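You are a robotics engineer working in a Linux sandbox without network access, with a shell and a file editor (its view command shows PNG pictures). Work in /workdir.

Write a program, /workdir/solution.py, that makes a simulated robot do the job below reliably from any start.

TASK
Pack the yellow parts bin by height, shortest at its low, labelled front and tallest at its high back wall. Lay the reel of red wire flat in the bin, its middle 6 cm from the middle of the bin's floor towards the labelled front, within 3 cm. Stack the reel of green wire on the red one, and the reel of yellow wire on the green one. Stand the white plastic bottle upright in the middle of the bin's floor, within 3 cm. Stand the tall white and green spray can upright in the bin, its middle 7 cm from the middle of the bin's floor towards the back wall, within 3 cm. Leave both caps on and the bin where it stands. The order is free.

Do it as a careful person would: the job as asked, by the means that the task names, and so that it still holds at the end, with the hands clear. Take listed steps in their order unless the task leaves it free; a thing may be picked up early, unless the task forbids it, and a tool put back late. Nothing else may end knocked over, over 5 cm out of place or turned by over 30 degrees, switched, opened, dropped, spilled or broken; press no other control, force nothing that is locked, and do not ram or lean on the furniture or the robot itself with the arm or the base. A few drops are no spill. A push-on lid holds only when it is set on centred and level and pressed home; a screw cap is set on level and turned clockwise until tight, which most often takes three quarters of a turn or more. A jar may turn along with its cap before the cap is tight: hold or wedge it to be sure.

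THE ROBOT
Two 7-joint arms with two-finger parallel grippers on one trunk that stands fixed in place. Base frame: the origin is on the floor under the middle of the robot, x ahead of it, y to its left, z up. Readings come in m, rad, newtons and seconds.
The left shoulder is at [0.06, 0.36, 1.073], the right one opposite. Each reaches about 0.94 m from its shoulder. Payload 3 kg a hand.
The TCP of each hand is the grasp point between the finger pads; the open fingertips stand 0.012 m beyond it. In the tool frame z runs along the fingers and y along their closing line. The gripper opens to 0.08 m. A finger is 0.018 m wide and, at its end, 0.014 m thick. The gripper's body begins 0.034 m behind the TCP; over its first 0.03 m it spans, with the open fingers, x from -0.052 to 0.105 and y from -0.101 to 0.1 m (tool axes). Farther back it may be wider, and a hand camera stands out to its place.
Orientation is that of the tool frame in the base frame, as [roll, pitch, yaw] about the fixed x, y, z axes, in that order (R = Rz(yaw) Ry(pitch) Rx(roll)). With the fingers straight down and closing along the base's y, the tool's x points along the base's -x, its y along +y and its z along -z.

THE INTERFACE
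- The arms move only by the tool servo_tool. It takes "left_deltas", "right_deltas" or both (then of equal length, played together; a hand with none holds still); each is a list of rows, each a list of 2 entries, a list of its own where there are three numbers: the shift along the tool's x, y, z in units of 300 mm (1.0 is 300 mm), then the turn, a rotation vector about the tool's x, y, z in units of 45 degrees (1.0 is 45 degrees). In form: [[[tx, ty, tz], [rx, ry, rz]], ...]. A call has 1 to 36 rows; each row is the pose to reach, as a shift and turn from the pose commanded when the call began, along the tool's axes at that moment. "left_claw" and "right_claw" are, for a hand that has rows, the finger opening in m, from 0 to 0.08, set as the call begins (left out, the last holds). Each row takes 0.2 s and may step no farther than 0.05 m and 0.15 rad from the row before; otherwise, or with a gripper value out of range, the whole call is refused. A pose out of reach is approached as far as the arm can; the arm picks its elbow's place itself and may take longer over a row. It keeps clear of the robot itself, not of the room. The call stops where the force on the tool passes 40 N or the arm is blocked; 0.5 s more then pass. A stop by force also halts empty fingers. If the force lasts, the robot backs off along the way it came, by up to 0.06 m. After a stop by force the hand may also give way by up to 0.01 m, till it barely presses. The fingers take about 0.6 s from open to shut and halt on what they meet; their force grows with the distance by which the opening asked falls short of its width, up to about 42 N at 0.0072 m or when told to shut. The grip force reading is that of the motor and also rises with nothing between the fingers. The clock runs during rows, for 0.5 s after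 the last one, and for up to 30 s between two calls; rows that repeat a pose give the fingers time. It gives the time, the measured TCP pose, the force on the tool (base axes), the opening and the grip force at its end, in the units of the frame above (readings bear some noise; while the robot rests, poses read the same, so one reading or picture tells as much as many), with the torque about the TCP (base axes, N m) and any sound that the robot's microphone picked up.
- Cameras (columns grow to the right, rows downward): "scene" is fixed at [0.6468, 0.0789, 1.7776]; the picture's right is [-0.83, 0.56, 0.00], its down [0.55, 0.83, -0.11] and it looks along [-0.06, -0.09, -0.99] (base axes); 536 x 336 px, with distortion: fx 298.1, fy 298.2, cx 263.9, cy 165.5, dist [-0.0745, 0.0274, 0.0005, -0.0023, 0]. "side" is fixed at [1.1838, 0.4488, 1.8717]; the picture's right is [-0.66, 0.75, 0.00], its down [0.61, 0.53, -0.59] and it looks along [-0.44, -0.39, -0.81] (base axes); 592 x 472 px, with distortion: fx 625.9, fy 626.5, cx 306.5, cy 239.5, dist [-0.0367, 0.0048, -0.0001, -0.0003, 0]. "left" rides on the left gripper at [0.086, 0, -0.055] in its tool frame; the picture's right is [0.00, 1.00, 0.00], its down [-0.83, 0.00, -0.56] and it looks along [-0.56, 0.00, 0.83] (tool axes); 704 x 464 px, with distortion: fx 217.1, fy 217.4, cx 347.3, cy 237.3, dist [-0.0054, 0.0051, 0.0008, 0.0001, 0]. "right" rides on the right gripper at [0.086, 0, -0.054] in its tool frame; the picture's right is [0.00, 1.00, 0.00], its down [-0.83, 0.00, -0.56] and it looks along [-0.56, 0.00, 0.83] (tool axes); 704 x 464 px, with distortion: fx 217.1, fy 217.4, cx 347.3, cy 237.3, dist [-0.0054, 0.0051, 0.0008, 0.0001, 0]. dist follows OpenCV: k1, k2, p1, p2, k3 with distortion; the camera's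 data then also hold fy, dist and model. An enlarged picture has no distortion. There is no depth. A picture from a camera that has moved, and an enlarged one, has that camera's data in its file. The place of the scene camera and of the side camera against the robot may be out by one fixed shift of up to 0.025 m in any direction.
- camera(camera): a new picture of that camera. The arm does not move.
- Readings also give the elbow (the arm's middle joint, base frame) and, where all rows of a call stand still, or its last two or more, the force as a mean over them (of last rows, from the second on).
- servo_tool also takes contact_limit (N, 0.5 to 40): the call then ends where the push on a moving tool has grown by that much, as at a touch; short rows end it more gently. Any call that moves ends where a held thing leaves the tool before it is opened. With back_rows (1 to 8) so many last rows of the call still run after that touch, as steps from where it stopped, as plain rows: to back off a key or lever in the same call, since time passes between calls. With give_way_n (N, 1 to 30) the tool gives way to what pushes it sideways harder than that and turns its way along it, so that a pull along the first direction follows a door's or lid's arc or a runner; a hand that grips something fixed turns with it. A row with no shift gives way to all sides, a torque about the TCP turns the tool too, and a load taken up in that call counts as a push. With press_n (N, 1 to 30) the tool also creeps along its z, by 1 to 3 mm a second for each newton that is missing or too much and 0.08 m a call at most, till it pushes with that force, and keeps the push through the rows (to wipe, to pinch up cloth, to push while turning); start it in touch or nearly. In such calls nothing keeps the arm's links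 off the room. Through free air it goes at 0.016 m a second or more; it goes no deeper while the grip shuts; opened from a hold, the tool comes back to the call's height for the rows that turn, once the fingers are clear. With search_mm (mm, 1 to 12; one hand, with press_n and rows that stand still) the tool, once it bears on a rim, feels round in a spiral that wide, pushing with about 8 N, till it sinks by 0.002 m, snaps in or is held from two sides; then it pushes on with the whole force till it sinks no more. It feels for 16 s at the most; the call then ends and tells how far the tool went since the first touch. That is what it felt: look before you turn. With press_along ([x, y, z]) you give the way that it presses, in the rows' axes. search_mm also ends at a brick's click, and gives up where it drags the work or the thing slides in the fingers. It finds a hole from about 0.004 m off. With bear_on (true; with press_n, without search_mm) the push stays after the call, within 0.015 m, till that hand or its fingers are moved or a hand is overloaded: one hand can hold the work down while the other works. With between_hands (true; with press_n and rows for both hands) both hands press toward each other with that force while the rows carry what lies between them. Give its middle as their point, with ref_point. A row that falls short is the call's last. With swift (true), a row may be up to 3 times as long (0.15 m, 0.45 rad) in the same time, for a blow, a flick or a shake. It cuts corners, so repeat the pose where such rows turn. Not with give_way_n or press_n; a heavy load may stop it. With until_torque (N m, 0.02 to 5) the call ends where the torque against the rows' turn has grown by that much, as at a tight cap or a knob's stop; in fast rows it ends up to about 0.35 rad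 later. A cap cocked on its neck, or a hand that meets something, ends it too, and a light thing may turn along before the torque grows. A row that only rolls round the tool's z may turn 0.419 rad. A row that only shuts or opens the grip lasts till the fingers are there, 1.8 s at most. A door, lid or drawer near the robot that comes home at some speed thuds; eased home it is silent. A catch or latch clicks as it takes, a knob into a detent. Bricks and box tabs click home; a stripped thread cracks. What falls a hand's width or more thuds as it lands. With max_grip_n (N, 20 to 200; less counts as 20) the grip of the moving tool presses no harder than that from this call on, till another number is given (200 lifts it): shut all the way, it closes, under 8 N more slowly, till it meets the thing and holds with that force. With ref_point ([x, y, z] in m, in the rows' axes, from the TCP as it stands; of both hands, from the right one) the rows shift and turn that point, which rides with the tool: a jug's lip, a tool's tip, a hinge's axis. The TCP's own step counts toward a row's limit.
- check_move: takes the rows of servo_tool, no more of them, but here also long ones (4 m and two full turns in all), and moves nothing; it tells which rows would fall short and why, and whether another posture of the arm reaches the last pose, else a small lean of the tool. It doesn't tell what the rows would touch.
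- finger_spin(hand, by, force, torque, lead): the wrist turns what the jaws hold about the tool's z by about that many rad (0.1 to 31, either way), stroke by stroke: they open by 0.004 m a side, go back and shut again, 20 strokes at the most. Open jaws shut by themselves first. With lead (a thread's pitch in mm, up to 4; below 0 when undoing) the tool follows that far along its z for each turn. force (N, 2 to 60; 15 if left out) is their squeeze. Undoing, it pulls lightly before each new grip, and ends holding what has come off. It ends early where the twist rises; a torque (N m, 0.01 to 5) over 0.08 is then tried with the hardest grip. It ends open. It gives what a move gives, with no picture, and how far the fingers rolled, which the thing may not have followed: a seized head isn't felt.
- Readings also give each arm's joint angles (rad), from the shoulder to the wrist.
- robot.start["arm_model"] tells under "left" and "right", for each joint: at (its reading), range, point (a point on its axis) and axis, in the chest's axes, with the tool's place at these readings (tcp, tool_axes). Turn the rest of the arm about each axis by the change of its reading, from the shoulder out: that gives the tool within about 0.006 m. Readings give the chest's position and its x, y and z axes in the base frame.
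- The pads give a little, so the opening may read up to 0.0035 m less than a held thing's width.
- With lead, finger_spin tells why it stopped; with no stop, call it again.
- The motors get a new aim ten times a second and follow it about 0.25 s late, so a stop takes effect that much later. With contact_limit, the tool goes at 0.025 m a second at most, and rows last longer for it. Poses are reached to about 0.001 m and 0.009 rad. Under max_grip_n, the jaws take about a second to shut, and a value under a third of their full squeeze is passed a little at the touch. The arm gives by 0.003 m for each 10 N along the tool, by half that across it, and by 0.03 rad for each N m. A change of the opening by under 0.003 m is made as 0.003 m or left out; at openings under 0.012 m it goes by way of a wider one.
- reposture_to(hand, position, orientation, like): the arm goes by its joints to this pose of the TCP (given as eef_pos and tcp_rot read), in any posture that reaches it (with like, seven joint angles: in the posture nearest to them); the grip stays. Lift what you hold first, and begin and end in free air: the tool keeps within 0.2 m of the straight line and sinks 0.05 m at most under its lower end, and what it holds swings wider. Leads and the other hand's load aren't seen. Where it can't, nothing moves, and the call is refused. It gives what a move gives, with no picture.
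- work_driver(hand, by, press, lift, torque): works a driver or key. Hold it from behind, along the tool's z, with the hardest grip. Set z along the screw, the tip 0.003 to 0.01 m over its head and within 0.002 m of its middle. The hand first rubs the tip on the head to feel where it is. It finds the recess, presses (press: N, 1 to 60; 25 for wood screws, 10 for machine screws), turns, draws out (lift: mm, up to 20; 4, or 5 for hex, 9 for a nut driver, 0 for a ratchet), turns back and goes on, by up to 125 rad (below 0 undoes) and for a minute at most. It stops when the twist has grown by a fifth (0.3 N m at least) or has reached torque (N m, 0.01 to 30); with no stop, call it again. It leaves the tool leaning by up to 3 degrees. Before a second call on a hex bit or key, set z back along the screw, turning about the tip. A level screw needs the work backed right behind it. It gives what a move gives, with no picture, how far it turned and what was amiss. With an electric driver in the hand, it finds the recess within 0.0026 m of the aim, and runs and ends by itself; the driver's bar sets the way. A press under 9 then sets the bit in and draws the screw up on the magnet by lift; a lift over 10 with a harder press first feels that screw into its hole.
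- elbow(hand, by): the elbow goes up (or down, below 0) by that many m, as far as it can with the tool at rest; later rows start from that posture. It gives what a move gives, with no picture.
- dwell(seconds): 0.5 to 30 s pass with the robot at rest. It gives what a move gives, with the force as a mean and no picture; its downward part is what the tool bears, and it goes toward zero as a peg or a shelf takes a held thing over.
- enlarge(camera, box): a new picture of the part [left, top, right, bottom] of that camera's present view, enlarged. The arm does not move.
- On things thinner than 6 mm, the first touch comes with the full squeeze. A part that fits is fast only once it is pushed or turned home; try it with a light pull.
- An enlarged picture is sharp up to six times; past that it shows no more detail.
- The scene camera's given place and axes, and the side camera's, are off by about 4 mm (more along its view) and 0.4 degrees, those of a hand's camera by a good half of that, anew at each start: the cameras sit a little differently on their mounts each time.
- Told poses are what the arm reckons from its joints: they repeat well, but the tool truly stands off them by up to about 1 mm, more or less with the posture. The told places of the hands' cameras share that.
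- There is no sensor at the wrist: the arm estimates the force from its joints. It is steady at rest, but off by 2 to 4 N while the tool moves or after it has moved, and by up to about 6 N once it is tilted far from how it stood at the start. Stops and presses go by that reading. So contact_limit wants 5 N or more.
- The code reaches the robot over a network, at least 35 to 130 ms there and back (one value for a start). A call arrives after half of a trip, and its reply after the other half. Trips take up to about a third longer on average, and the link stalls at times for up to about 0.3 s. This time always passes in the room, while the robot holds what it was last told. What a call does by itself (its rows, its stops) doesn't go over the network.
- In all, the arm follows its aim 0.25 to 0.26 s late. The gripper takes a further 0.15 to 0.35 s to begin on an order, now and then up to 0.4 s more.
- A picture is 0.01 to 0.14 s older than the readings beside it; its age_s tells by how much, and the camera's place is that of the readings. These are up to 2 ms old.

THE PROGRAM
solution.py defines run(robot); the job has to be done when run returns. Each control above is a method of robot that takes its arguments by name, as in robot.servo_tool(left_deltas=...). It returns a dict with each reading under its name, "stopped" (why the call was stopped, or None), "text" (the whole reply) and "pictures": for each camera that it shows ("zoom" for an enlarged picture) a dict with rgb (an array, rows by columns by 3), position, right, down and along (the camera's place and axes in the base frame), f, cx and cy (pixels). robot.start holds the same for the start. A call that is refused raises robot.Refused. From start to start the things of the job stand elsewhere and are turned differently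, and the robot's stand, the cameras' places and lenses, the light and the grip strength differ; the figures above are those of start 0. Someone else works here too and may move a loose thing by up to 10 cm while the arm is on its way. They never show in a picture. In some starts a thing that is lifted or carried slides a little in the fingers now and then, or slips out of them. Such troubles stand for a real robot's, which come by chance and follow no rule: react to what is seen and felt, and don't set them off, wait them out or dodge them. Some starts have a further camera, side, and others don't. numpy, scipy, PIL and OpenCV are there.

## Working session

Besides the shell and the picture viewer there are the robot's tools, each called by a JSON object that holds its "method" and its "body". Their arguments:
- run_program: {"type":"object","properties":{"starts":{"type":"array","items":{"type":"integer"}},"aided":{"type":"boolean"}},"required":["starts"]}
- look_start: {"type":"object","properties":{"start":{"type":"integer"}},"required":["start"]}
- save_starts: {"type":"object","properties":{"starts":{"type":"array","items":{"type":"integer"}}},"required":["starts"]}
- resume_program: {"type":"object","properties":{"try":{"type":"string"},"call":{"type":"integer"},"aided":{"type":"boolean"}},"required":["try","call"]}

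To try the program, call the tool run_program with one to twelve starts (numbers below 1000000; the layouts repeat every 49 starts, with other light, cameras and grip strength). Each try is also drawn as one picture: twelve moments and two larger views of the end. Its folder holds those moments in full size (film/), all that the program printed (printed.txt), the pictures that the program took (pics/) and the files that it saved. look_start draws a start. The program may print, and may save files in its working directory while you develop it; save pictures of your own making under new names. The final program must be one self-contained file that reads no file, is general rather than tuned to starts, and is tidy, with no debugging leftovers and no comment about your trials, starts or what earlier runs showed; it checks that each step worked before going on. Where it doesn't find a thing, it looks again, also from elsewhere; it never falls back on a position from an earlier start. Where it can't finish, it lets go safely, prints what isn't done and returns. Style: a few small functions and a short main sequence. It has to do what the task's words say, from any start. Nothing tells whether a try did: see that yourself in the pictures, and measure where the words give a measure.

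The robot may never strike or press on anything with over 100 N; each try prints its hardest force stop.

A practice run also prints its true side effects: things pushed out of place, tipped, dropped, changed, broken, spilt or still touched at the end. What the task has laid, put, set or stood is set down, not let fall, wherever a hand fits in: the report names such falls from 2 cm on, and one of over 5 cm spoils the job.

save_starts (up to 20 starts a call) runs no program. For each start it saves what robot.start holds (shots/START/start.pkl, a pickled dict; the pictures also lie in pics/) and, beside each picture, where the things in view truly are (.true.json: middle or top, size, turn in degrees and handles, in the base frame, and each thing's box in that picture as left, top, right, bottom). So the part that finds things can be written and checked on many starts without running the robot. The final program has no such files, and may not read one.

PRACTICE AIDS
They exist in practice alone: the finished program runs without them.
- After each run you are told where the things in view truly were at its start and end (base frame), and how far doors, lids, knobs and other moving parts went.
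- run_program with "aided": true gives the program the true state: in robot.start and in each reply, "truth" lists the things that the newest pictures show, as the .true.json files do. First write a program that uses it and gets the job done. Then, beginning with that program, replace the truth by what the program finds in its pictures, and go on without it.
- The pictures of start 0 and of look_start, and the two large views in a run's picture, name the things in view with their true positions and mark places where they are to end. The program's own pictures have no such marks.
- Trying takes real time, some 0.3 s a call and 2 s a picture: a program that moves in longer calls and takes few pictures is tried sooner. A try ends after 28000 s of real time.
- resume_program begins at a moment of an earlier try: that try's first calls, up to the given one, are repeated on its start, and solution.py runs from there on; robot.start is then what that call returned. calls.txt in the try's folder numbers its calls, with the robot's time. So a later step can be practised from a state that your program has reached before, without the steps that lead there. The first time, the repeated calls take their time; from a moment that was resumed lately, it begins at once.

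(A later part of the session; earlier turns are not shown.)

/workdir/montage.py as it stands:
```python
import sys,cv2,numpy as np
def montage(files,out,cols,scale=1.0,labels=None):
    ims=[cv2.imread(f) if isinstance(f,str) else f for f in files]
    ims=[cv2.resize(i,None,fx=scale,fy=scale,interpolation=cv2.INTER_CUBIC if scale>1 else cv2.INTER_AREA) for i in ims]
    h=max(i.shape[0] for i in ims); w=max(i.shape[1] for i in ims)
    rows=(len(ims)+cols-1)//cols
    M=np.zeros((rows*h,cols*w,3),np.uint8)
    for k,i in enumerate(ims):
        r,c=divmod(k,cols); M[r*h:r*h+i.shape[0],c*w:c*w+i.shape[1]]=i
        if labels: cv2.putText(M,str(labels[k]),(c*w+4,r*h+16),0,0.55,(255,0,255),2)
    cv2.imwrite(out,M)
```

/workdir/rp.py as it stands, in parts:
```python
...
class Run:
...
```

{"method": "run_program", "body": {"starts": [203,39,101,116,128,132], "aided": true}}

```text
start 203: the program ran to its end; ended at 257 s after 98 calls; force stops 0; side effects: wire reel red was dropped, not set down; red wire reel was let fall 5 cm into its place; picture: runs/037_start203/film.png
truly, at the start (base frame, m): red wire reel middle [0.664, -0.253, 0.772], turned -107.0 degrees; parts bin top [0.71, 0.1, 0.764], turned -90.0 degrees; green wire reel middle [0.654, -0.119, 0.772], turned -165.0 degrees; yellow wire reel middle [0.67, 0.244, 0.772], turned 26.0 degrees; alcohol bottle middle [0.757, -0.125, 0.818], turned -59.0 degrees; activator can middle [0.752, -0.294, 0.837], turned 7.0 degrees; can cap middle [0.752, -0.294, 0.92], turned 7.0 degrees; lid middle [0.757, -0.125, 0.87], turned -60.0 degrees; parts bin middle [0.71, 0.1, 0.822], turned -90.0 degrees; radio aerial middle [0.873, 0.223, 0.859], turned to 0.6 degrees (shut -45.0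, open 3.0); motor lead middle [0.897, 0.286, 0.863], turned to -0.0 degrees (shut 0.0, open 60.0); fresh paper towel middle [0.9, -0.27, 0.76], its own corners [[0.852, -0.205, 0.76], [0.839, -0.324, 0.76], [0.948, -0.335, 0.76], [0.961, -0.216, 0.76]], 100% lying open; battery socket middle [0.921, 0.257, 0.869], turned to 0.0 degrees (shut -25.0, open 0.0); video lead middle [0.949, 0.311, 0.935], turned to 0.0 degrees (shut -50.0, open 50.0); video loom middle [0.937, 0.299, 0.898], turned to -0.0 degrees (shut -25.0, open 25.0); cooling fan middle [0.95, 0.347, 0.946], turned to 0.0 degrees (shut 0.0, open 360.0)
truly, at the end (base frame, m): red wire reel middle [0.641, 0.09, 0.776], turned -127.0 degrees; green wire reel middle [0.641, 0.096, 0.8], turned 174.0 degrees; yellow wire reel middle [0.647, 0.091, 0.824], turned 31.0 degrees; alcohol bottle middle [0.716, 0.1, 0.822], turned -89.0 degrees; activator can middle [0.783, 0.1, 0.841], turned 37.0 degrees
truly, parts that move: radio aerial turns from -45 (shut) to 3 (open) degrees: 0.6 at the start, 0.6 to 0.6 on the way, 0.6 at the end; motor lead turns from 0 (shut) to 60 (open) degrees: -0 at the start, -0 to -0 on the way, -0 at the end; battery socket turns from -25 (shut) to 0 (open) degrees: 0 at the start, 0 to 0 on the way, 0 at the end; video lead turns from -50 (shut) to 50 (open) degrees: 0 at the start, 0 to 0 on the way, 0 at the end; video loom turns from -25 (shut) to 25 (open) degrees: -0 at the start, -0 to -0 on the way, -0 at the end; cooling fan turns from 0 (shut) to 360 (open) degrees: 0 at the start, 0 to 0 on the way, 0 at the end; rear wheel turns from 0 (shut) to 360 (open) degrees: 0 at the start, 0 to 0 on the way, 0 at the end; video aerial turns from -50 (shut) to 50 (open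) degrees: 0 at the start, 0 to 0 on the way, 0 at the end
astray -0.076 0.015
The bin is packed.

start 39: the program ran to its end; ended at 254 s after 97 calls; force stops 0; side effects: wire reel red was dropped, not set down; red wire reel was let fall 5 cm into its place; picture: runs/037_start39/film.png
truly, at the start (base frame, m): red wire reel middle [0.59, -0.3, 0.772], turned -90.0 degrees; parts bin top [0.66, 0.0, 0.764], turned -90.0 degrees; green wire reel middle [0.59, -0.18, 0.772], turned -90.0 degrees; yellow wire reel middle [0.625, 0.13, 0.772], turned 177.0 degrees; alcohol bottle middle [0.739, -0.244, 0.818], turned 82.0 degrees; activator can middle [0.679, -0.357, 0.837], turned -109.0 degrees; can cap middle [0.679, -0.357, 0.92], turned -109.0 degrees; parts bin middle [0.66, 0.0, 0.822], turned -90.0 degrees; lid middle [0.739, -0.244, 0.87], turned 82.0 degrees; radio aerial middle [0.823, 0.123, 0.859], turned to 0.6 degrees (shut -45.0, open 3.0); motor lead middle [0.847, 0.185, 0.863], turned to -0.0 degrees (shut 0.0, open 60.0); battery socket middle [0.871, 0.157, 0.869], turned to 0.0 degrees (shut -25.0, open 0.0); rear wheel middle [0.832, 0.168, 0.796], turned to 0.0 degrees (shut 0.0, open 360.0); video loom middle [0.887, 0.199, 0.898], turned to -0.0 degrees (shut -25.0, open 25.0); cab door middle [0.841, 0.292, 0.862], turned to 0.0 degrees (shut 0.0, open 65.0); tweezers middle [0.87, 0.053, 0.764], turned -90.0 degrees
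truly, at the end (base frame, m): red wire reel middle [0.594, -0.015, 0.776], turned -100.0 degrees; parts bin top [0.66, 0.0, 0.764], turned -90.0 degrees; green wire reel middle [0.585, -0.013, 0.8], turned -81.0 degrees; yellow wire reel middle [0.597, -0.005, 0.824], turned -172.0 degrees; alcohol bottle middle [0.667, -0.002, 0.822], turned 91.0 degrees; activator can middle [0.733, 0.0, 0.841], turned -79.0 degrees
truly, parts that move: radio aerial turns from -45 (shut) to 3 (open) degrees: 0.6 at the start, 0.6 to 0.6 on the way, 0.6 at the end; motor lead turns from 0 (shut) to 60 (open) degrees: -0 at the start, -0 to -0 on the way, -0 at the end; battery socket turns from -25 (shut) to 0 (open) degrees: 0 at the start, 0 to 0 on the way, 0 at the end; rear wheel turns from 0 (shut) to 360 (open) degrees: 0 at the start, 0 to 0 on the way, 0 at the end; video loom turns from -25 (shut) to 25 (open) degrees: -0 at the start, -0 to -0 on the way, -0 at the end; cab door turns from 0 (shut) to 65 (open) degrees: 0 at the start, 0 to 0 on the way, 0 at the end; front wheel turns from 0 (shut) to 360 (open) degrees: 0 at the start, 0 to 0 on the way, 0 at the end; truck camera turns from 0 (shut) to 48 (open) degrees: -0 at the start, -0 to -0 on the way, -0 at the end
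astray -0.067 0.012
The bin is packed.

start 101: the program ran to its end; ended at 547 s after 223 calls; force stops 0; side effects: wire reel red was dropped, not set down; red wire reel was let fall 5 cm into its place; picture: runs/037_start101/film.png
truly, at the start (base frame, m): red wire reel middle [0.64, -0.26, 0.772], turned -176.0 degrees; parts bin top [0.696, 0.102, 0.764], turned -34.0 degrees; green wire reel middle [0.622, -0.096, 0.772], turned -22.0 degrees; yellow wire reel middle [0.647, 0.359, 0.772], turned -154.0 degrees; alcohol bottle middle [0.719, -0.189, 0.818], turned -123.0 degrees; activator can middle [0.571, -0.243, 0.837], turned 176.0 degrees; can cap middle [0.571, -0.243, 0.92], turned 176.0 degrees; lid middle [0.719, -0.189, 0.87], turned -123.0 degrees; parts bin middle [0.696, 0.102, 0.822], turned -34.0 degrees; radio aerial middle [0.873, 0.223, 0.859], turned to 0.6 degrees (shut -45.0, open 3.0); fresh paper towel middle [0.9, -0.27, 0.76], its own corners [[0.852, -0.205, 0.76], [0.839, -0.324, 0.76], [0.948, -0.335, 0.76], [0.961, -0.216, 0.76]], 100% lying open; motor lead middle [0.897, 0.286, 0.863], turned to -0.0 degrees (shut 0.0, open 60.0); printed bumper middle [0.911, -0.116, 0.778], turned -10.0 degrees; rear wheel middle [0.881, 0.268, 0.796], turned to 0.0 degrees (shut 0.0, open 360.0); battery socket middle [0.921, 0.257, 0.869], turned to 0.0 degrees (shut -25.0, open 0.0); cab door middle [0.891, 0.392, 0.862], turned to 0.0 degrees (shut 0.0, open 65.0)
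truly, at the end (base frame, m): red wire reel middle [0.638, 0.05, 0.776], turned -152.0 degrees; parts bin top [0.694, 0.098, 0.764], turned -34.0 degrees; green wire reel middle [0.64, 0.058, 0.8], turned -46.0 degrees; yellow wire reel middle [0.64, 0.06, 0.824], turned 169.0 degrees; alcohol bottle middle [0.698, 0.105, 0.822], turned 143.0 degrees; activator can middle [0.736, 0.158, 0.841], turned -127.0 degrees
truly, parts that move: radio aerial turns from -45 (shut) to 3 (open) degrees: 0.6 at the start, 0.6 to 0.6 on the way, 0.6 at the end; motor lead turns from 0 (shut) to 60 (open) degrees: -0 at the start, -0 to -0 on the way, -0 at the end; rear wheel turns from 0 (shut) to 360 (open) degrees: 0 at the start, 0 to 0 on the way, 0 at the end; battery socket turns from -25 (shut) to 0 (open) degrees: 0 at the start, 0 to 0 on the way, 0 at the end; cab door turns from 0 (shut) to 65 (open) degrees: 0 at the start, 0 to 0 on the way, 0 at the end; video loom turns from -25 (shut) to 25 (open) degrees: -0 at the start, -0 to -0 on the way, -0 at the end; video lead turns from -50 (shut) to 50 (open) degrees: 0 at the start, 0 to 0 on the way, 0 at the end; cooling fan turns from 0 (shut) to 360 (open) degrees: 0 at the start, 0 to 0 on the way, 0 at the end
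astray -0.076 0.015
The bin is packed.

start 116: the program ran to its end; ended at 254 s after 92 calls; force stops 0; side effects: none; picture: runs/037_start116/film.png
truly, at the start (base frame, m): red wire reel middle [0.718, -0.329, 0.772], turned 68.0 degrees; parts bin top [0.76, 0.0, 0.764], turned -90.0 degrees; green wire reel middle [0.695, -0.17, 0.772], turned -112.0 degrees; yellow wire reel middle [0.735, 0.147, 0.772], turned 111.0 degrees; alcohol bottle middle [0.754, -0.42, 0.818], turned -122.0 degrees; activator can middle [0.82, -0.331, 0.837], turned -176.0 degrees; lid middle [0.754, -0.42, 0.87], turned -122.0 degrees; can cap middle [0.82, -0.331, 0.92], turned -176.0 degrees; parts bin middle [0.76, 0.0, 0.822], turned -90.0 degrees; radio aerial middle [0.923, 0.123, 0.859], turned to 0.6 degrees (shut -45.0, open 3.0); motor lead middle [0.947, 0.185, 0.863], turned to -0.0 degrees (shut 0.0, open 60.0); cab door middle [0.941, 0.292, 0.862], turned to 0.0 degrees (shut 0.0, open 65.0); video lead middle [0.999, 0.211, 0.935], turned to 0.0 degrees (shut -50.0, open 50.0); cooling fan middle [1.0, 0.247, 0.946], turned to 0.0 degrees (shut 0.0, open 360.0); video loom middle [0.987, 0.199, 0.898], turned to -0.0 degrees (shut -25.0, open 25.0); battery socket middle [0.971, 0.157, 0.869], turned to 0.0 degrees (shut -25.0, open 0.0)
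truly, at the end (base frame, m): red wire reel middle [0.72, -0.028, 0.776], turned -150.0 degrees; parts bin top [0.753, 0.0, 0.764], turned -89.0 degrees; green wire reel middle [0.721, -0.023, 0.8], turned -80.0 degrees; yellow wire reel middle [0.735, 0.147, 0.772], turned 111.0 degrees; alcohol bottle middle [0.754, -0.42, 0.818], turned -122.0 degrees; activator can middle [0.82, -0.331, 0.837], turned -176.0 degrees; lid middle [0.754, -0.42, 0.87], turned -122.0 degrees
truly, parts that move: radio aerial turns from -45 (shut) to 3 (open) degrees: 0.6 at the start, 0.6 to 0.6 on the way, 0.6 at the end; motor lead turns from 0 (shut) to 60 (open) degrees: -0 at the start, -0 to -0 on the way, -0 at the end; cab door turns from 0 (shut) to 65 (open) degrees: 0 at the start, 0 to 0 on the way, 0 at the end; video lead turns from -50 (shut) to 50 (open) degrees: 0 at the start, 0 to 0 on the way, 0 at the end; cooling fan turns from 0 (shut) to 360 (open) degrees: 0 at the start, 0 to 0 on the way, 0 at the end; video loom turns from -25 (shut) to 25 (open) degrees: -0 at the start, -0 to -0 on the way, -0 at the end; battery socket turns from -25 (shut) to 0 (open) degrees: 0 at the start, 0 to 0 on the way, 0 at the end; truck camera turns from 0 (shut) to 48 (open) degrees: -0 at the start, -0 to -0 on the way, -0 at the end
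astray -0.072 0.022
Stopped: I can't find the red reel
Not done: green reel, yellow reel, bottle, can

start 128: the program ran to its end; ended at 308 s after 120 calls; force stops 0; side effects: wire reel red was dropped, not set down; red wire reel was let fall 5 cm into its place; picture: runs/037_start128/film.png
truly, at the start (base frame, m): red wire reel middle [0.588, -0.277, 0.772], turned 5.0 degrees; parts bin top [0.66, 0.05, 0.764], turned -90.0 degrees; green wire reel middle [0.609, -0.173, 0.772], turned 166.0 degrees; yellow wire reel middle [0.635, 0.301, 0.772], turned 121.0 degrees; alcohol bottle middle [0.729, -0.093, 0.818], turned -131.0 degrees; activator can middle [0.745, -0.234, 0.837], turned -90.0 degrees; can cap middle [0.745, -0.234, 0.92], turned -90.0 degrees; lid middle [0.729, -0.093, 0.87], turned -131.0 degrees; radio aerial middle [0.823, 0.173, 0.859], turned to 0.6 degrees (shut -45.0, open 3.0); motor lead middle [0.847, 0.235, 0.863], turned to -0.0 degrees (shut 0.0, open 60.0); video lead middle [0.899, 0.261, 0.935], turned to 0.0 degrees (shut -50.0, open 50.0); cooling fan middle [0.9, 0.297, 0.946], turned to 0.0 degrees (shut 0.0, open 360.0); cab door middle [0.841, 0.342, 0.862], turned to 0.0 degrees (shut 0.0, open 65.0); video loom middle [0.887, 0.249, 0.898], turned to -0.0 degrees (shut -25.0, open 25.0); battery socket middle [0.871, 0.207, 0.869], turned to 0.0 degrees (shut -25.0, open 0.0); video aerial middle [0.917, 0.298, 0.961], turned to 0.0 degrees (shut -50.0, open 50.0)
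truly, at the end (base frame, m): red wire reel middle [0.595, 0.055, 0.776], turned 22.0 degrees; parts bin top [0.66, 0.05, 0.764], turned -90.0 degrees; green wire reel middle [0.6, 0.047, 0.8], turned -139.0 degrees; yellow wire reel middle [0.599, 0.049, 0.824], turned 71.0 degrees; alcohol bottle middle [0.67, 0.052, 0.822], turned -91.0 degrees; activator can middle [0.728, 0.054, 0.841], turned -70.0 degrees
truly, parts that move: radio aerial turns from -45 (shut) to 3 (open) degrees: 0.6 at the start, 0.6 to 0.6 on the way, 0.6 at the end; motor lead turns from 0 (shut) to 60 (open) degrees: -0 at the start, -0 to -0 on the way, -0 at the end; video lead turns from -50 (shut) to 50 (open) degrees: 0 at the start, 0 to 0 on the way, 0 at the end; cooling fan turns from 0 (shut) to 360 (open) degrees: 0 at the start, 0 to 0 on the way, 0 at the end; cab door turns from 0 (shut) to 65 (open) degrees: 0 at the start, 0 to 0 on the way, 0 at the end; video loom turns from -25 (shut) to 25 (open) degrees: -0 at the start, -0 to -0 on the way, -0 at the end; battery socket turns from -25 (shut) to 0 (open) degrees: 0 at the start, 0 to 0 on the way, 0 at the end; video aerial turns from -50 (shut) to 50 (open) degrees: 0 at the start, 0 to 0 on the way, 0 at the end
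astray -0.062 0.003
The bin is packed.

start 132: the program ran to its end; ended at 257 s after 98 calls; force stops 0; side effects: wire reel red was dropped, not set down; red wire reel was let fall 5 cm into its place; picture: runs/037_start132/film.png
truly, at the start (base frame, m): red wire reel middle [0.665, -0.305, 0.772], turned -126.0 degrees; parts bin top [0.71, 0.05, 0.764], turned -90.0 degrees; green wire reel middle [0.646, -0.205, 0.772], turned -13.0 degrees; yellow wire reel middle [0.653, 0.216, 0.772], turned -27.0 degrees; alcohol bottle middle [0.722, -0.188, 0.818], turned -81.0 degrees; activator can middle [0.789, -0.364, 0.837], turned 103.0 degrees; parts bin middle [0.71, 0.05, 0.822], turned -90.0 degrees; lid middle [0.722, -0.188, 0.87], turned -81.0 degrees; can cap middle [0.789, -0.364, 0.92], turned 103.0 degrees; radio aerial middle [0.873, 0.173, 0.859], turned to 0.6 degrees (shut -45.0, open 3.0); motor lead middle [0.897, 0.235, 0.863], turned to -0.0 degrees (shut 0.0, open 60.0)
truly, at the end (base frame, m): red wire reel middle [0.627, 0.05, 0.776], turned -46.0 degrees; parts bin top [0.71, 0.05, 0.764], turned -90.0 degrees; green wire reel middle [0.626, 0.047, 0.8], turned 47.0 degrees; yellow wire reel middle [0.628, 0.049, 0.824], turned -42.0 degrees; alcohol bottle middle [0.721, 0.051, 0.822], turned -91.0 degrees; activator can middle [0.784, 0.05, 0.841], turned 73.0 degrees
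truly, parts that move: radio aerial turns from -45 (shut) to 3 (open) degrees: 0.6 at the start, 0.6 to 0.6 on the way, 0.6 at the end; motor lead turns from 0 (shut) to 60 (open) degrees: -0 at the start, -0 to -0 on the way, -0 at the end; truck camera turns from 0 (shut) to 48 (open) degrees: -0 at the start, -0 to -0 on the way, -0 at the end; cooling fan turns from 0 (shut) to 360 (open) degrees: 0 at the start, 0 to 0 on the way, 0 at the end; cab door turns from 0 (shut) to 65 (open) degrees: 0 at the start, 0 to 0 on the way, 0 at the end; video lead turns from -50 (shut) to 50 (open) degrees: 0 at the start, 0 to 0 on the way, 0 at the end; video loom turns from -25 (shut) to 25 (open) degrees: -0 at the start, -0 to -0 on the way, -0 at the end; front wheel turns from 0 (shut) to 360 (open) degrees: 0 at the start, 0 to 0 on the way, 0 at the end
astray -0.082 0.0
The bin is packed.
```

```bash
cd /workdir; echo == 116; grep -vE "^    [0-9]+ t.*gap 0.0799  $" runs/037_start116/trace.txt | cut -c1-190; echo == 101; grep -E "SURVEY|PLAN|DONE|ASTRAY|left the" runs/037_start101/trace.txt | cut -c1-190
```

```text
== 116
    1 t1 r rows1 [0.482, -0.348, 1.02] gap 0.0800  
    2 t3 r rows5 [0.63, -0.4, 1.15] gap 0.0800  
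    3 t5 l rows6 [0.63, 0.401, 1.15] gap 0.0800  
    6 t7 r rows6 [0.63, -0.14, 1.149] gap 0.0800  
    7 t9 l rows6 [0.63, 0.14, 1.15] gap 0.0800  
SURVEY 28s missing [] doubted ((),): red -3,1 | gre -5,-1 | yel -3,1 | bot 1,-0 a-5 | can 2,-0 | bin -2,1 a0
PLAN 2s -> ('red reel', 'right', 0.013, [0.715, -0.328, 0.785, 2.618, 0.367], [0.707, 0.014, 0.807, 4.888, 0.37])
    10 t42 l rows9 [0.42, 0.45, 1.118] gap 0.0800  
    11 t47 r rows20 [0.714, -0.329, 1.02] gap 0.0690  
  LOOK True red 1,-2
    13 t55 r rows19 [0.719, -0.33, 0.834] gap 0.0690  
  LOOK True red 0,-1
    15 t58 r rows5 [0.718, -0.33, 0.785] gap 0.0690  
    16 t60 r rows4 [0.718, -0.331, 0.785] gap 0.0524  
    17 t65 r rows22 [0.703, -0.152, 0.876] gap 0.0524  
    18 t69 r rows18 [0.688, 0.022, 0.931] gap 0.0524  
    19 t74 r rows22 [0.686, 0.023, 0.843] gap 0.0524  
ASTRAY -0.072 0.022
    20 t76 r rows4 [0.686, 0.023, 0.843] gap 0.0624  
    21 t77 r rows4 [0.686, 0.023, 0.843] gap 0.0624  
DONE red reel False red 32,-353,-4 true [0.686, 0.023, 0.776, 0.0, -71.0]
    22 t79 r rows4 [0.686, 0.023, 1.02] gap 0.0624  
    23 t82 r rows11 [0.63, -0.402, 1.149] gap 0.0800  
    24 t83 l rows5 [0.63, 0.4, 1.15] gap 0.0800  
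    27 t85 r rows6 [0.63, -0.14, 1.15] gap 0.0800  
    28 t87 l rows6 [0.63, 0.14, 1.15] gap 0.0800  
    31 t90 r rows9 [0.42, -0.45, 1.12] gap 0.0800  
    32 t91 r rows0 [0.42, -0.45, 1.12] gap 0.0800  
    33 t93 l rows4 [0.722, 0.008, 1.15] gap 0.0800  
SURVEY 11s missing [] doubted (('red reel',),): red -1,1 | gre -5,-1 | yel -3,1 | bot 1,-0 a-5 | can 2,-0 | bin 2,1 a-0
PLAN 3s -> ('green reel', 'right', 0.007, [0.69, -0.171, 0.779, 4.712, 0.367], [0.69, 0.024, 0.837, 5.071, 0.37])
    35 t111 l rows12 [0.421, 0.45, 1.119] gap 0.0800  
    36 t114 r rows12 [0.69, -0.17, 1.02] gap 0.0690  
  LOOK True gre 0,1
    38 t123 r rows20 [0.696, -0.168, 0.829] gap 0.0690  
  LOOK True gre 1,-0
    40 t125 r rows5 [0.696, -0.17, 0.779] gap 0.0690  
    41 t127 r rows4 [0.696, -0.17, 0.779] gap 0.0525  
    42 t131 r rows18 [0.69, 0.023, 0.931] gap 0.0525  
    43 t136 r rows21 [0.69, 0.024, 0.849] gap 0.0525  
    44 t138 r rows5 [0.69, 0.024, 0.831] gap 0.0525  
    45 t140 r rows4 [0.69, 0.023, 0.831] gap 0.0625  
    46 t141 r rows5 [0.689, 0.023, 1.02] gap 0.0625  
  LOOK False gre -31,47
DONE green reel False gre -31,47 true [0.721, -0.023, 0.8, 0.0, 10.0]
    48 t144 r rows10 [0.628, -0.4, 1.148] gap 0.0800  
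    49 t146 l rows5 [0.629, 0.401, 1.15] gap 0.0800  
    52 t149 r rows6 [0.631, -0.141, 1.15] gap 0.0800  
    53 t152 l rows6 [0.632, 0.14, 1.15] gap 0.0800  
    56 t155 r rows9 [0.421, -0.449, 1.121] gap 0.0800  
    57 t157 l rows4 [0.721, 0.006, 1.149] gap 0.0800  
SURVEY 11s missing ['red reel'] doubted ((),): red ? | gre -4,0 | yel -3,1 | bot 1,-0 a-5 | can 2,-0 | bin 1,1 a-0
    59 t170 r rows7 [0.699, -0.342, 1.081] gap 0.0800  
    60 t174 l rows11 [0.698, 0.458, 1.079] gap 0.0800  
    63 t177 r rows6 [0.701, -0.08, 1.079] gap 0.0800  
    64 t180 l rows6 [0.701, 0.202, 1.08] gap 0.0800  
    67 t184 r rows11 [0.421, -0.448, 1.121] gap 0.0800  
    68 t185 l rows5 [0.724, -0.0, 1.079] gap 0.0800  
SURVEY 11s missing ['red reel'] doubted (['red reel'],): red ? | gre -4,0 | yel -3,1 | bot 1,-0 a-5 | can 2,-0 | bin 0,1 a-1
    70 t199 r rows4 [0.558, -0.46, 1.079] gap 0.0800  
    71 t202 l rows9 [0.56, 0.337, 1.081] gap 0.0800  
    74 t205 r rows6 [0.56, -0.201, 1.08] gap 0.0800  
    75 t208 l rows6 [0.56, 0.082, 1.08] gap 0.0800  
    78 t211 r rows7 [0.42, -0.448, 1.12] gap 0.0800  
    79 t212 l rows5 [0.724, 0.0, 1.081] gap 0.0800  
SURVEY 10s missing ['red reel'] doubted (['red reel'],): red ? | gre -4,0 | yel -3,1 | bot 1,-0 a-5 | can 2,-0 | bin 0,1 a-0
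    81 t225 r rows5 [0.629, -0.402, 1.151] gap 0.0800  
    82 t228 l rows10 [0.63, 0.398, 1.149] gap 0.0800  
    85 t231 r rows6 [0.631, -0.141, 1.15] gap 0.0800  
    86 t234 l rows6 [0.629, 0.141, 1.151] gap 0.0800  
    89 t237 r rows9 [0.422, -0.448, 1.118] gap 0.0800  
    90 t239 l rows4 [0.72, 0.005, 1.15] gap 0.0800  
SURVEY 12s missing ['red reel'] doubted (['red reel'],): red ? | gre -4,0 | yel -3,1 | bot 1,-0 a-5 | can 2,-0 | bin 0,1 a-0
    92 t254 l rows12 [0.419, 0.45, 1.119] gap 0.0800  
== 101
SURVEY 29s missing [] doubted ((),): red -1,0 | gre -2,-1 | yel -1,0 | bot 1,1 a-0 | can -0,0 | bin 0,1 a-1
PLAN 9s -> ('red reel', 'right', 0.007, [0.639, -0.26, 0.779, 5.236, 0.838], [0.7, -0.35, 0.779, 4.102, 0.84])
DONE red reel True red -0,-1 true [0.7, -0.35, 0.772, 0.0, 209.0]
PLAN 2s -> ('red reel', 'right', 0.013, [0.7, -0.351, 0.785, 1.745, 0.367], [0.679, 0.053, 0.807, 2.357, 0.37])
DONE red reel False red 1,0 true [0.7, -0.35, 0.772, 0.0, 209.0]
SURVEY 1s missing [] doubted ((),): red 1,0 | gre -2,-1 | yel -1,0 | bot 1,1 a-0 | can -0,0 | bin 1,0 a-1
PLAN 2s -> ('red reel', 'right', 0.013, [0.701, -0.35, 0.785, 2.793, 0.367], [0.679, 0.053, 0.807, 2.357, 0.37])
DONE red reel False red 0,0 true [0.7, -0.35, 0.772, 0.0, 209.0]
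SURVEY 1s missing [] doubted ((),): red 0,0 | gre -2,-1 | yel -1,0 | bot 1,1 a-0 | can -0,0 | bin 1,1 a-1
PLAN 1s -> ('red reel', 'right', 0.013, [0.7, -0.35, 0.785, 2.793, 0.367], [0.679, 0.053, 0.807, 2.359, 0.37])
DONE red reel False red 1,-0 true [0.7, -0.35, 0.772, 0.0, 209.0]
SURVEY 1s missing [] doubted ((),): red 1,-0 | gre -2,-1 | yel -1,0 | bot 1,1 a-0 | can -0,0 | bin 0,0 a-1
PLAN 2s -> ('red reel', 'right', 0.013, [0.701, -0.35, 0.785, 1.396, 0.367], [0.679, 0.053, 0.807, 2.358, 0.37])
DONE red reel False red 1,0 true [0.7, -0.35, 0.772, 0.0, 209.0]
SURVEY 1s missing [] doubted ((),): red 1,0 | gre -2,-1 | yel -1,0 | bot 1,1 a-0 | can -0,0 | bin 1,0 a-1
PLAN 2s -> ('red reel', 'right', 0.013, [0.701, -0.35, 0.785, 4.189, 0.367], [0.656, 0.068, 0.807, 5.848, 0.37])
ASTRAY -0.076 0.015
DONE red reel False red 61,-403,-4 true [0.639, 0.053, 0.776, 0.0, -62.0]
SURVEY 12s missing [] doubted (('red reel',),): red -0,-0 | gre -2,-1 | yel -1,0 | bot 1,1 a-0 | can -0,0 | bin 1,0 a-1
PLAN 6s -> ('green reel', 'right', 0.013, [0.62, -0.097, 0.785, 0.349, -0.175], [0.639, 0.053, 0.843, 5.853, -0.17])
DONE green reel False gre -6,60 true [0.626, -0.157, 0.772, 0.0, 70.0]
SURVEY 12s missing [] doubted ((),): red -0,-0 | gre -1,2 | yel -1,0 | bot 1,1 a-0 | can -0,0 | bin 1,-0 a-1
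PLAN 4s -> ('green reel', 'right', 0.013, [0.625, -0.155, 0.785, 0.175, 0.175], [0.639, 0.053, 0.843, 6.027, 0.17])
DONE green reel True gre -2,-3 true [0.64, 0.058, 0.8, 0.0, 44.0]
PLAN 1s -> ('yellow reel', 'left', 0.007, [0.646, 0.359, 0.779, 2.094, 0.367], [0.641, 0.059, 0.837, 5.155, 0.37])
    156 t395 l rows22 [0.646, 0.324, 0.805] gap 0.0199 stopped in row 4 (left hand): the held thing left the tool; the commanded pose is now the measured o 
DONE yellow reel False yel 1,-1 true [0.645, 0.359, 0.772, 0.0, -68.0]
SURVEY 11s missing [] doubted (('yellow reel',),): red 1,3 | gre -2,-3 | yel -1,1 | bot 1,1 a-0 | can -0,0 | bin 1,0 a-0
PLAN 1s -> ('yellow reel', 'left', 0.007, [0.644, 0.36, 0.779, 0.0, -0.175], [0.641, 0.059, 0.837, 5.688, -0.17])
DONE yellow reel True yel -1,-2 true [0.64, 0.06, 0.824, 0.0, 259.0]
PLAN 1s -> ('bottle', 'right', 0.0495, [0.72, -0.188, 0.868, 3.142, -0.175], [0.7, 0.106, 0.872, 1.5, -0.17])
DONE bottle True bot 1,5 a-7 true [0.698, 0.105, 0.823, 0.0, 233.0]
PLAN 1s -> ('can', 'right', 0.0755, [0.571, -0.243, 0.927, 2.094, 0.838], [0.735, 0.158, 0.931, 3.07, 0.84])
DONE can True can 1,2 true [0.736, 0.158, 0.856, 0.0, -37.0]
PLAN 0s -> None
SURVEY 1s missing [] doubted ((),): red 1,3 | gre -2,-3 | yel -1,-2 | bot 1,5 a-7 | can 1,2 | bin 0,0 a-0
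```

View /workdir/runs/037_start116/film.png

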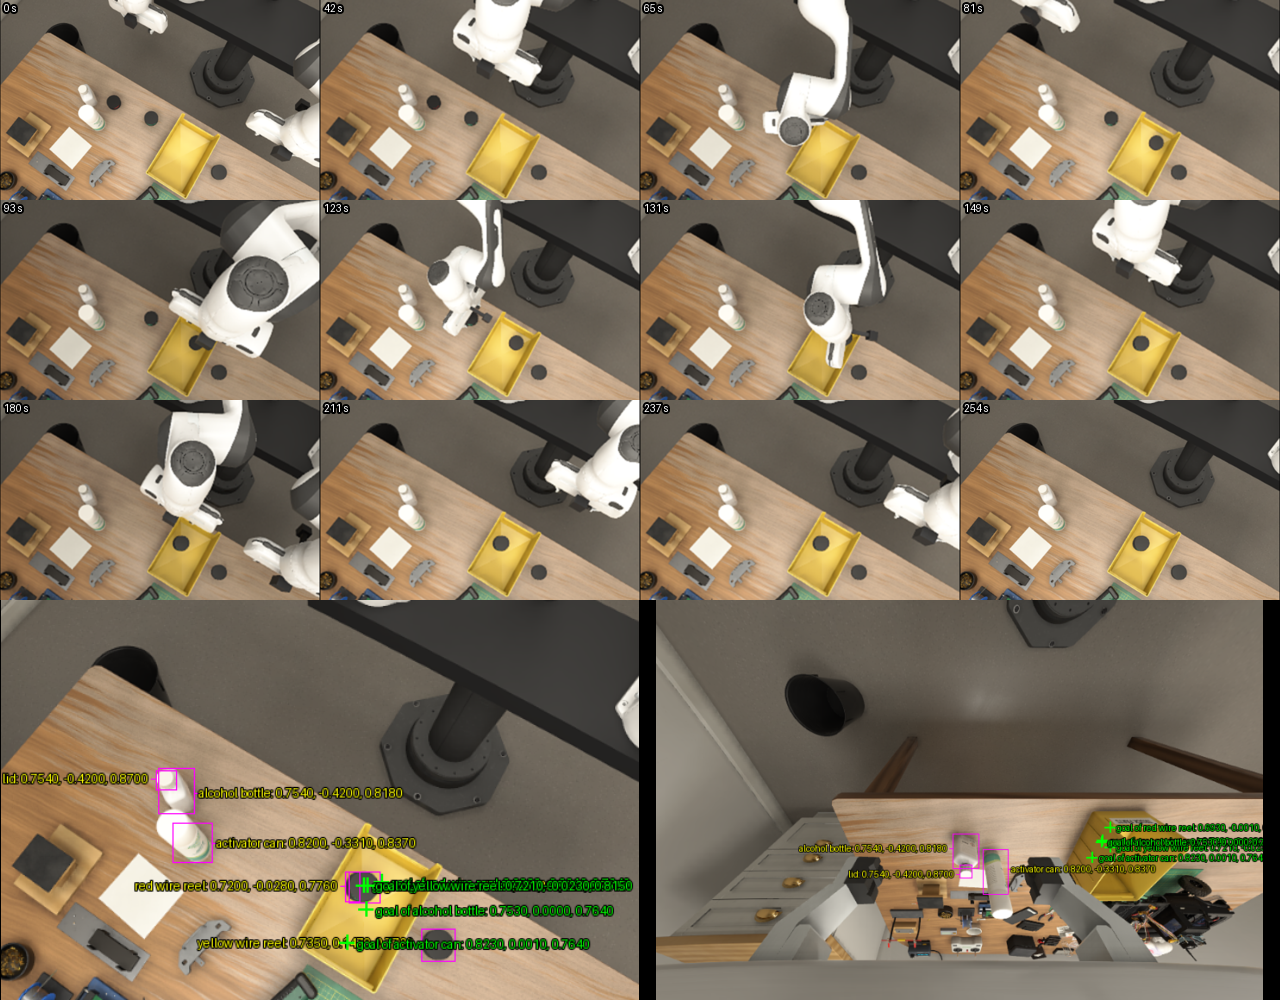

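```bash
cd /workdir; python - <<'E'
from rp import *
R=Run('037_start116')
for i in range(41,48):
    k,kw,r=R.log[i]
    print(i,k,np.round(r.get('right_eef_pos',0),4),np.round(r.get('right_force',0),1),np.round(r.get('right_torque',0),2),r.get('sound'),{n:np.round(R.worlds[i][n][:3],3).tolist() for n in ('bin','red reel','green reel')})
E
for s in 203 39 128 132; do echo == $s; grep -E "SURVEY|PLAN.*reel|DONE.*reel|ASTRAY|left the" runs/037_start$s/trace.txt | cut -c1-170 | tail -n +3; done; ls runs/037_start116/film
```

```text
41 servo_tool [ 0.6957 -0.1705  0.7789] [ 0.9  1.9 -0.8] [-0.18  0.02 -0.08] None {'bin': [0.753, 0.0, 0.822], 'red reel': [0.686, 0.023, 0.776], 'green reel': [0.695, -0.17, 0.772]}
42 servo_tool [0.6898 0.0232 0.9312] [ 1.2  1.  -0.7] [-0.1   0.07 -0.02] None {'bin': [0.753, 0.0, 0.822], 'red reel': [0.686, 0.023, 0.776], 'green reel': [0.689, 0.024, 0.924]}
43 servo_tool [0.6904 0.0238 0.8492] [ 1.4  1.2 -0.2] [-0.15  0.08  0.03] None {'bin': [0.753, 0.0, 0.822], 'red reel': [0.686, 0.023, 0.776], 'green reel': [0.69, 0.024, 0.842]}
44 servo_tool [0.6897 0.0238 0.8312] [-0.9  1.7 -0.4] [-0.28 -0.15 -0.03] None {'bin': [0.753, 0.0, 0.822], 'red reel': [0.686, 0.023, 0.776], 'green reel': [0.689, 0.024, 0.824]}
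45 servo_tool [0.6901 0.023  0.8314] [-0.2  1.8 -0.1] [-0.31 -0.07 -0.06] None {'bin': [0.753, 0.0, 0.822], 'red reel': [0.72, -0.028, 0.776], 'green reel': [0.721, -0.023, 0.8]}
46 servo_tool [0.6892 0.023  1.0198] [ 0.   1.4 -0.4] [-0.11 -0.1  -0.13] None {'bin': [0.753, 0.0, 0.822], 'red reel': [0.72, -0.028, 0.776], 'green reel': [0.721, -0.023, 0.8]}
47 camera 0 0 0 None {'bin': [0.753, 0.0, 0.822], 'red reel': [0.72, -0.028, 0.776], 'green reel': [0.721, -0.023, 0.8]}
== 203
ASTRAY -0.076 0.015
DONE red reel False red 23,-342,-4 true [0.641, 0.09, 0.776, 0.0, -37.0]
SURVEY 12s missing [] doubted (('red reel',),): red -1,-0 | gre -1,-3 | yel -4,1 | bot 2,-0 a-0 | can 2,0 | bin 0,0 a0
PLAN 5s -> ('green reel', 'right', 0.007, [0.653, -0.122, 0.779, 2.443, 0.175], [0.645, 0.09, 0.837, 2.098, 0.17])
DONE green reel True gre 0,-3 true [0.641, 0.096, 0.8, 0.0, 264.0]
PLAN 1s -> ('yellow reel', 'left', 0.007, [0.666, 0.245, 0.779, 4.712, 0.0], [0.646, 0.093, 0.837, 4.716, 0.0])
DONE yellow reel True yel -4,5 true [0.647, 0.091, 0.824, 0.0, 121.0]
SURVEY 1s missing [] doubted ((),): red -1,-0 | gre 0,-3 | yel -4,5 | bot 3,2 a2 | can 0,-1 | bin -0,0 a0
== 39
ASTRAY -0.067 0.012
DONE red reel False red -4,-284,-4 true [0.594, -0.015, 0.776, 0.0, -10.0]
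SURVEY 12s missing [] doubted (('red reel',),): red -1,0 | gre -0,-3 | yel -1,0 | bot 2,0 a-2 | can 2,-0 | bin 0,-1 a0
PLAN 4s -> ('green reel', 'right', 0.007, [0.59, -0.183, 0.779, 1.745, 0.0], [0.598, -0.015, 0.837, 1.922, 0.0])
DONE green reel True gre 6,-1 true [0.585, -0.012, 0.8, 0.0, 9.0]
PLAN 1s -> ('yellow reel', 'left', 0.007, [0.624, 0.13, 0.779, 4.538, -0.349], [0.596, -0.008, 0.837, 4.714, -0.35])
DONE yellow reel True yel -2,-3 true [0.597, -0.005, 0.824, 0.0, -82.0]
SURVEY 1s missing [] doubted ((),): red -1,0 | gre 6,-0 | yel -2,-3 | bot 4,2 a-0 | can -2,-2 | bin 0,-1 a0
== 128
PLAN 3s -> ('red reel', 'right', 0.013, [0.588, -0.281, 0.785, 6.109, 0.367], [0.609, 0.064, 0.807, 4.892, 0.37])
DONE red reel False red 49,-34 true [0.538, -0.245, 0.772, 0.0, 91.0]
SURVEY 13s missing [] doubted ((),): red -1,-1 | gre -1,-3 | yel -3,2 | bot 1,0 a4 | can 1,0 | bin -1,1 a0
PLAN 3s -> ('red reel', 'right', 0.013, [0.537, -0.246, 0.785, 4.538, 0.367], [0.608, 0.065, 0.807, 4.89, 0.37])
ASTRAY -0.062 0.003
DONE red reel False red -57,-300,-4 true [0.595, 0.055, 0.776, 0.0, 112.0]
SURVEY 12s missing [] doubted (('red reel',),): red -3,1 | gre -1,-3 | yel -3,2 | bot 1,0 a4 | can 1,0 | bin -1,1 a0
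PLAN 4s -> ('green reel', 'right', 0.007, [0.608, -0.176, 0.779, 0.524, 0.0], [0.597, 0.056, 0.837, 1.572, 0.0])
DONE green reel True gre -1,2 true [0.6, 0.047, 0.8, 0.0, -49.0]
PLAN 2s -> ('yellow reel', 'left', 0.007, [0.632, 0.303, 0.779, 5.934, 0.0], [0.599, 0.049, 0.837, 5.062, 0.0])
DONE yellow reel True yel -2,3 true [0.599, 0.049, 0.824, 0.0, 161.0]
SURVEY 1s missing [] doubted ((),): red -3,1 | gre -1,2 | yel -2,3 | bot -2,-1 a1 | can 2,-3 | bin -1,1 a0
== 132
ASTRAY -0.082 0.0
DONE red reel False red 36,-354,-4 true [0.628, 0.05, 0.776, 0.0, 44.0]
SURVEY 13s missing [] doubted (('red reel',),): red -0,1 | gre -2,2 | yel -1,2 | bot 0,2 a-0 | can -0,-0 | bin 2,1 a0
PLAN 6s -> ('green reel', 'right', 0.013, [0.644, -0.203, 0.785, 0.175, -0.175], [0.628, 0.051, 0.843, 7.505, -0.17])
DONE green reel True gre -3,1 true [0.627, 0.048, 0.8, 0.0, 136.0]
PLAN 1s -> ('yellow reel', 'left', 0.007, [0.652, 0.218, 0.779, 5.236, -0.349], [0.624, 0.049, 0.837, 11.171, -0.35])
DONE yellow reel True yel 1,0 true [0.628, 0.049, 0.824, 0.0, 48.0]
SURVEY 1s missing [] doubted ((),): red 1,1 | gre -2,2 | yel 1,0 | bot -0,2 a-1 | can 0,4 | bin 2,2 a0
00_0s.png
01_42s.png
02_65s.png
03_81s.png
04_93s.png
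05_123s.png
06_131s.png
07_149s.png
08_180s.png
09_211s.png
10_237s.png
11_254s.png
```

```bash
cd /workdir; grep -vE "^    [0-9]+ t.*gap 0.0(799|800)  $" runs/037_start101/trace.txt | cut -c1-230 | sed -n 12,62p
```

```text
    21 t70 r rows4 [0.7, -0.35, 0.779] gap 0.0622  
    22 t72 r rows6 [0.7, -0.35, 1.02] gap 0.0622  
  LOOK True red -0,-1
DONE red reel True red -0,-1 true [0.7, -0.35, 0.772, 0.0, 209.0]
PLAN 2s -> ('red reel', 'right', 0.013, [0.7, -0.351, 0.785, 1.745, 0.367], [0.679, 0.053, 0.807, 2.357, 0.37])
    24 t79 r rows22 [0.699, -0.35, 1.02] gap 0.0691  
    25 t81 r rows8 [0.7, -0.352, 1.019] gap 0.0691  
  LOOK True red -0,-2
    27 t89 r rows19 [0.7, -0.352, 0.835] gap 0.0691  
  LOOK True red 1,0
    29 t91 r rows6 [0.705, -0.351, 0.822] gap 0.0691 stopped in row 4 (right hand): the arm was blocked (forearm on something outside); the commanded pos 
DONE red reel False red 1,0 true [0.7, -0.35, 0.772, 0.0, 209.0]
    30 t93 r rows5 [0.705, -0.351, 1.018] gap 0.0691  
SURVEY 1s missing [] doubted ((),): red 1,0 | gre -2,-1 | yel -1,0 | bot 1,1 a-0 | can -0,0 | bin 1,0 a-1
PLAN 2s -> ('red reel', 'right', 0.013, [0.701, -0.35, 0.785, 2.793, 0.367], [0.679, 0.053, 0.807, 2.357, 0.37])
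    43 t119 r rows21 [0.7, -0.35, 1.02] gap 0.0691  
  LOOK True red 1,-1
    45 t128 r rows19 [0.7, -0.351, 0.835] gap 0.0691  
  LOOK True red 0,0
    47 t129 r rows5 [0.706, -0.351, 0.836] gap 0.0691 stopped in row 2 (right hand): the arm was blocked (forearm on something outside); the commanded pos 
DONE red reel False red 0,0 true [0.7, -0.35, 0.772, 0.0, 209.0]
    48 t131 r rows5 [0.707, -0.352, 1.018] gap 0.0691  
SURVEY 1s missing [] doubted ((),): red 0,0 | gre -2,-1 | yel -1,0 | bot 1,1 a-0 | can -0,0 | bin 1,1 a-1
PLAN 1s -> ('red reel', 'right', 0.013, [0.7, -0.35, 0.785, 2.793, 0.367], [0.679, 0.053, 0.807, 2.359, 0.37])
    61 t157 r rows21 [0.699, -0.349, 1.019] gap 0.0691  
  LOOK True red 1,-0
    63 t165 r rows19 [0.706, -0.35, 0.849] gap 0.0691 stopped in row 19 (right hand): the arm was blocked (forearm on something outside); the commanded po 
DONE red reel False red 1,-0 true [0.7, -0.35, 0.772, 0.0, 209.0]
    64 t166 r rows4 [0.705, -0.35, 1.018] gap 0.0691  
SURVEY 1s missing [] doubted ((),): red 1,-0 | gre -2,-1 | yel -1,0 | bot 1,1 a-0 | can -0,0 | bin 0,0 a-1
PLAN 2s -> ('red reel', 'right', 0.013, [0.701, -0.35, 0.785, 1.396, 0.367], [0.679, 0.053, 0.807, 2.358, 0.37])
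    78 t194 r rows11 [0.702, -0.35, 1.02] gap 0.0691  
  LOOK True red -0,-2
    80 t202 r rows19 [0.701, -0.353, 0.835] gap 0.0691  
  LOOK True red 1,0
    82 t205 r rows5 [0.706, -0.349, 0.811] gap 0.0691 stopped in row 5 (right hand): the arm was blocked (forearm on something outside); the commanded pos 
DONE red reel False red 1,0 true [0.7, -0.35, 0.772, 0.0, 209.0]
    83 t207 r rows5 [0.707, -0.35, 1.019] gap 0.0691  
SURVEY 1s missing [] doubted ((),): red 1,0 | gre -2,-1 | yel -1,0 | bot 1,1 a-0 | can -0,0 | bin 1,0 a-1
PLAN 2s -> ('red reel', 'right', 0.013, [0.701, -0.35, 0.785, 4.189, 0.367], [0.656, 0.068, 0.807, 5.848, 0.37])
    97 t234 r rows16 [0.699, -0.351, 1.02] gap 0.0691  
  LOOK True red 0,-0
    99 t243 r rows19 [0.7, -0.35, 0.835] gap 0.0691  
  LOOK True red 0,0
    101 t245 r rows6 [0.701, -0.35, 0.785] gap 0.0691  
    102 t247 r rows4 [0.701, -0.35, 0.785] gap 0.0528  
    103 t252 r rows22 [0.66, -0.078, 0.909] gap 0.0528  
    104 t255 r rows9 [0.639, 0.048, 0.872] gap 0.0521  
    105 t257 r rows8 [0.641, 0.049, 0.843] gap 0.0521  
ASTRAY -0.076 0.015
    106 t259 r rows4 [0.642, 0.049, 0.843] gap 0.0624  
```

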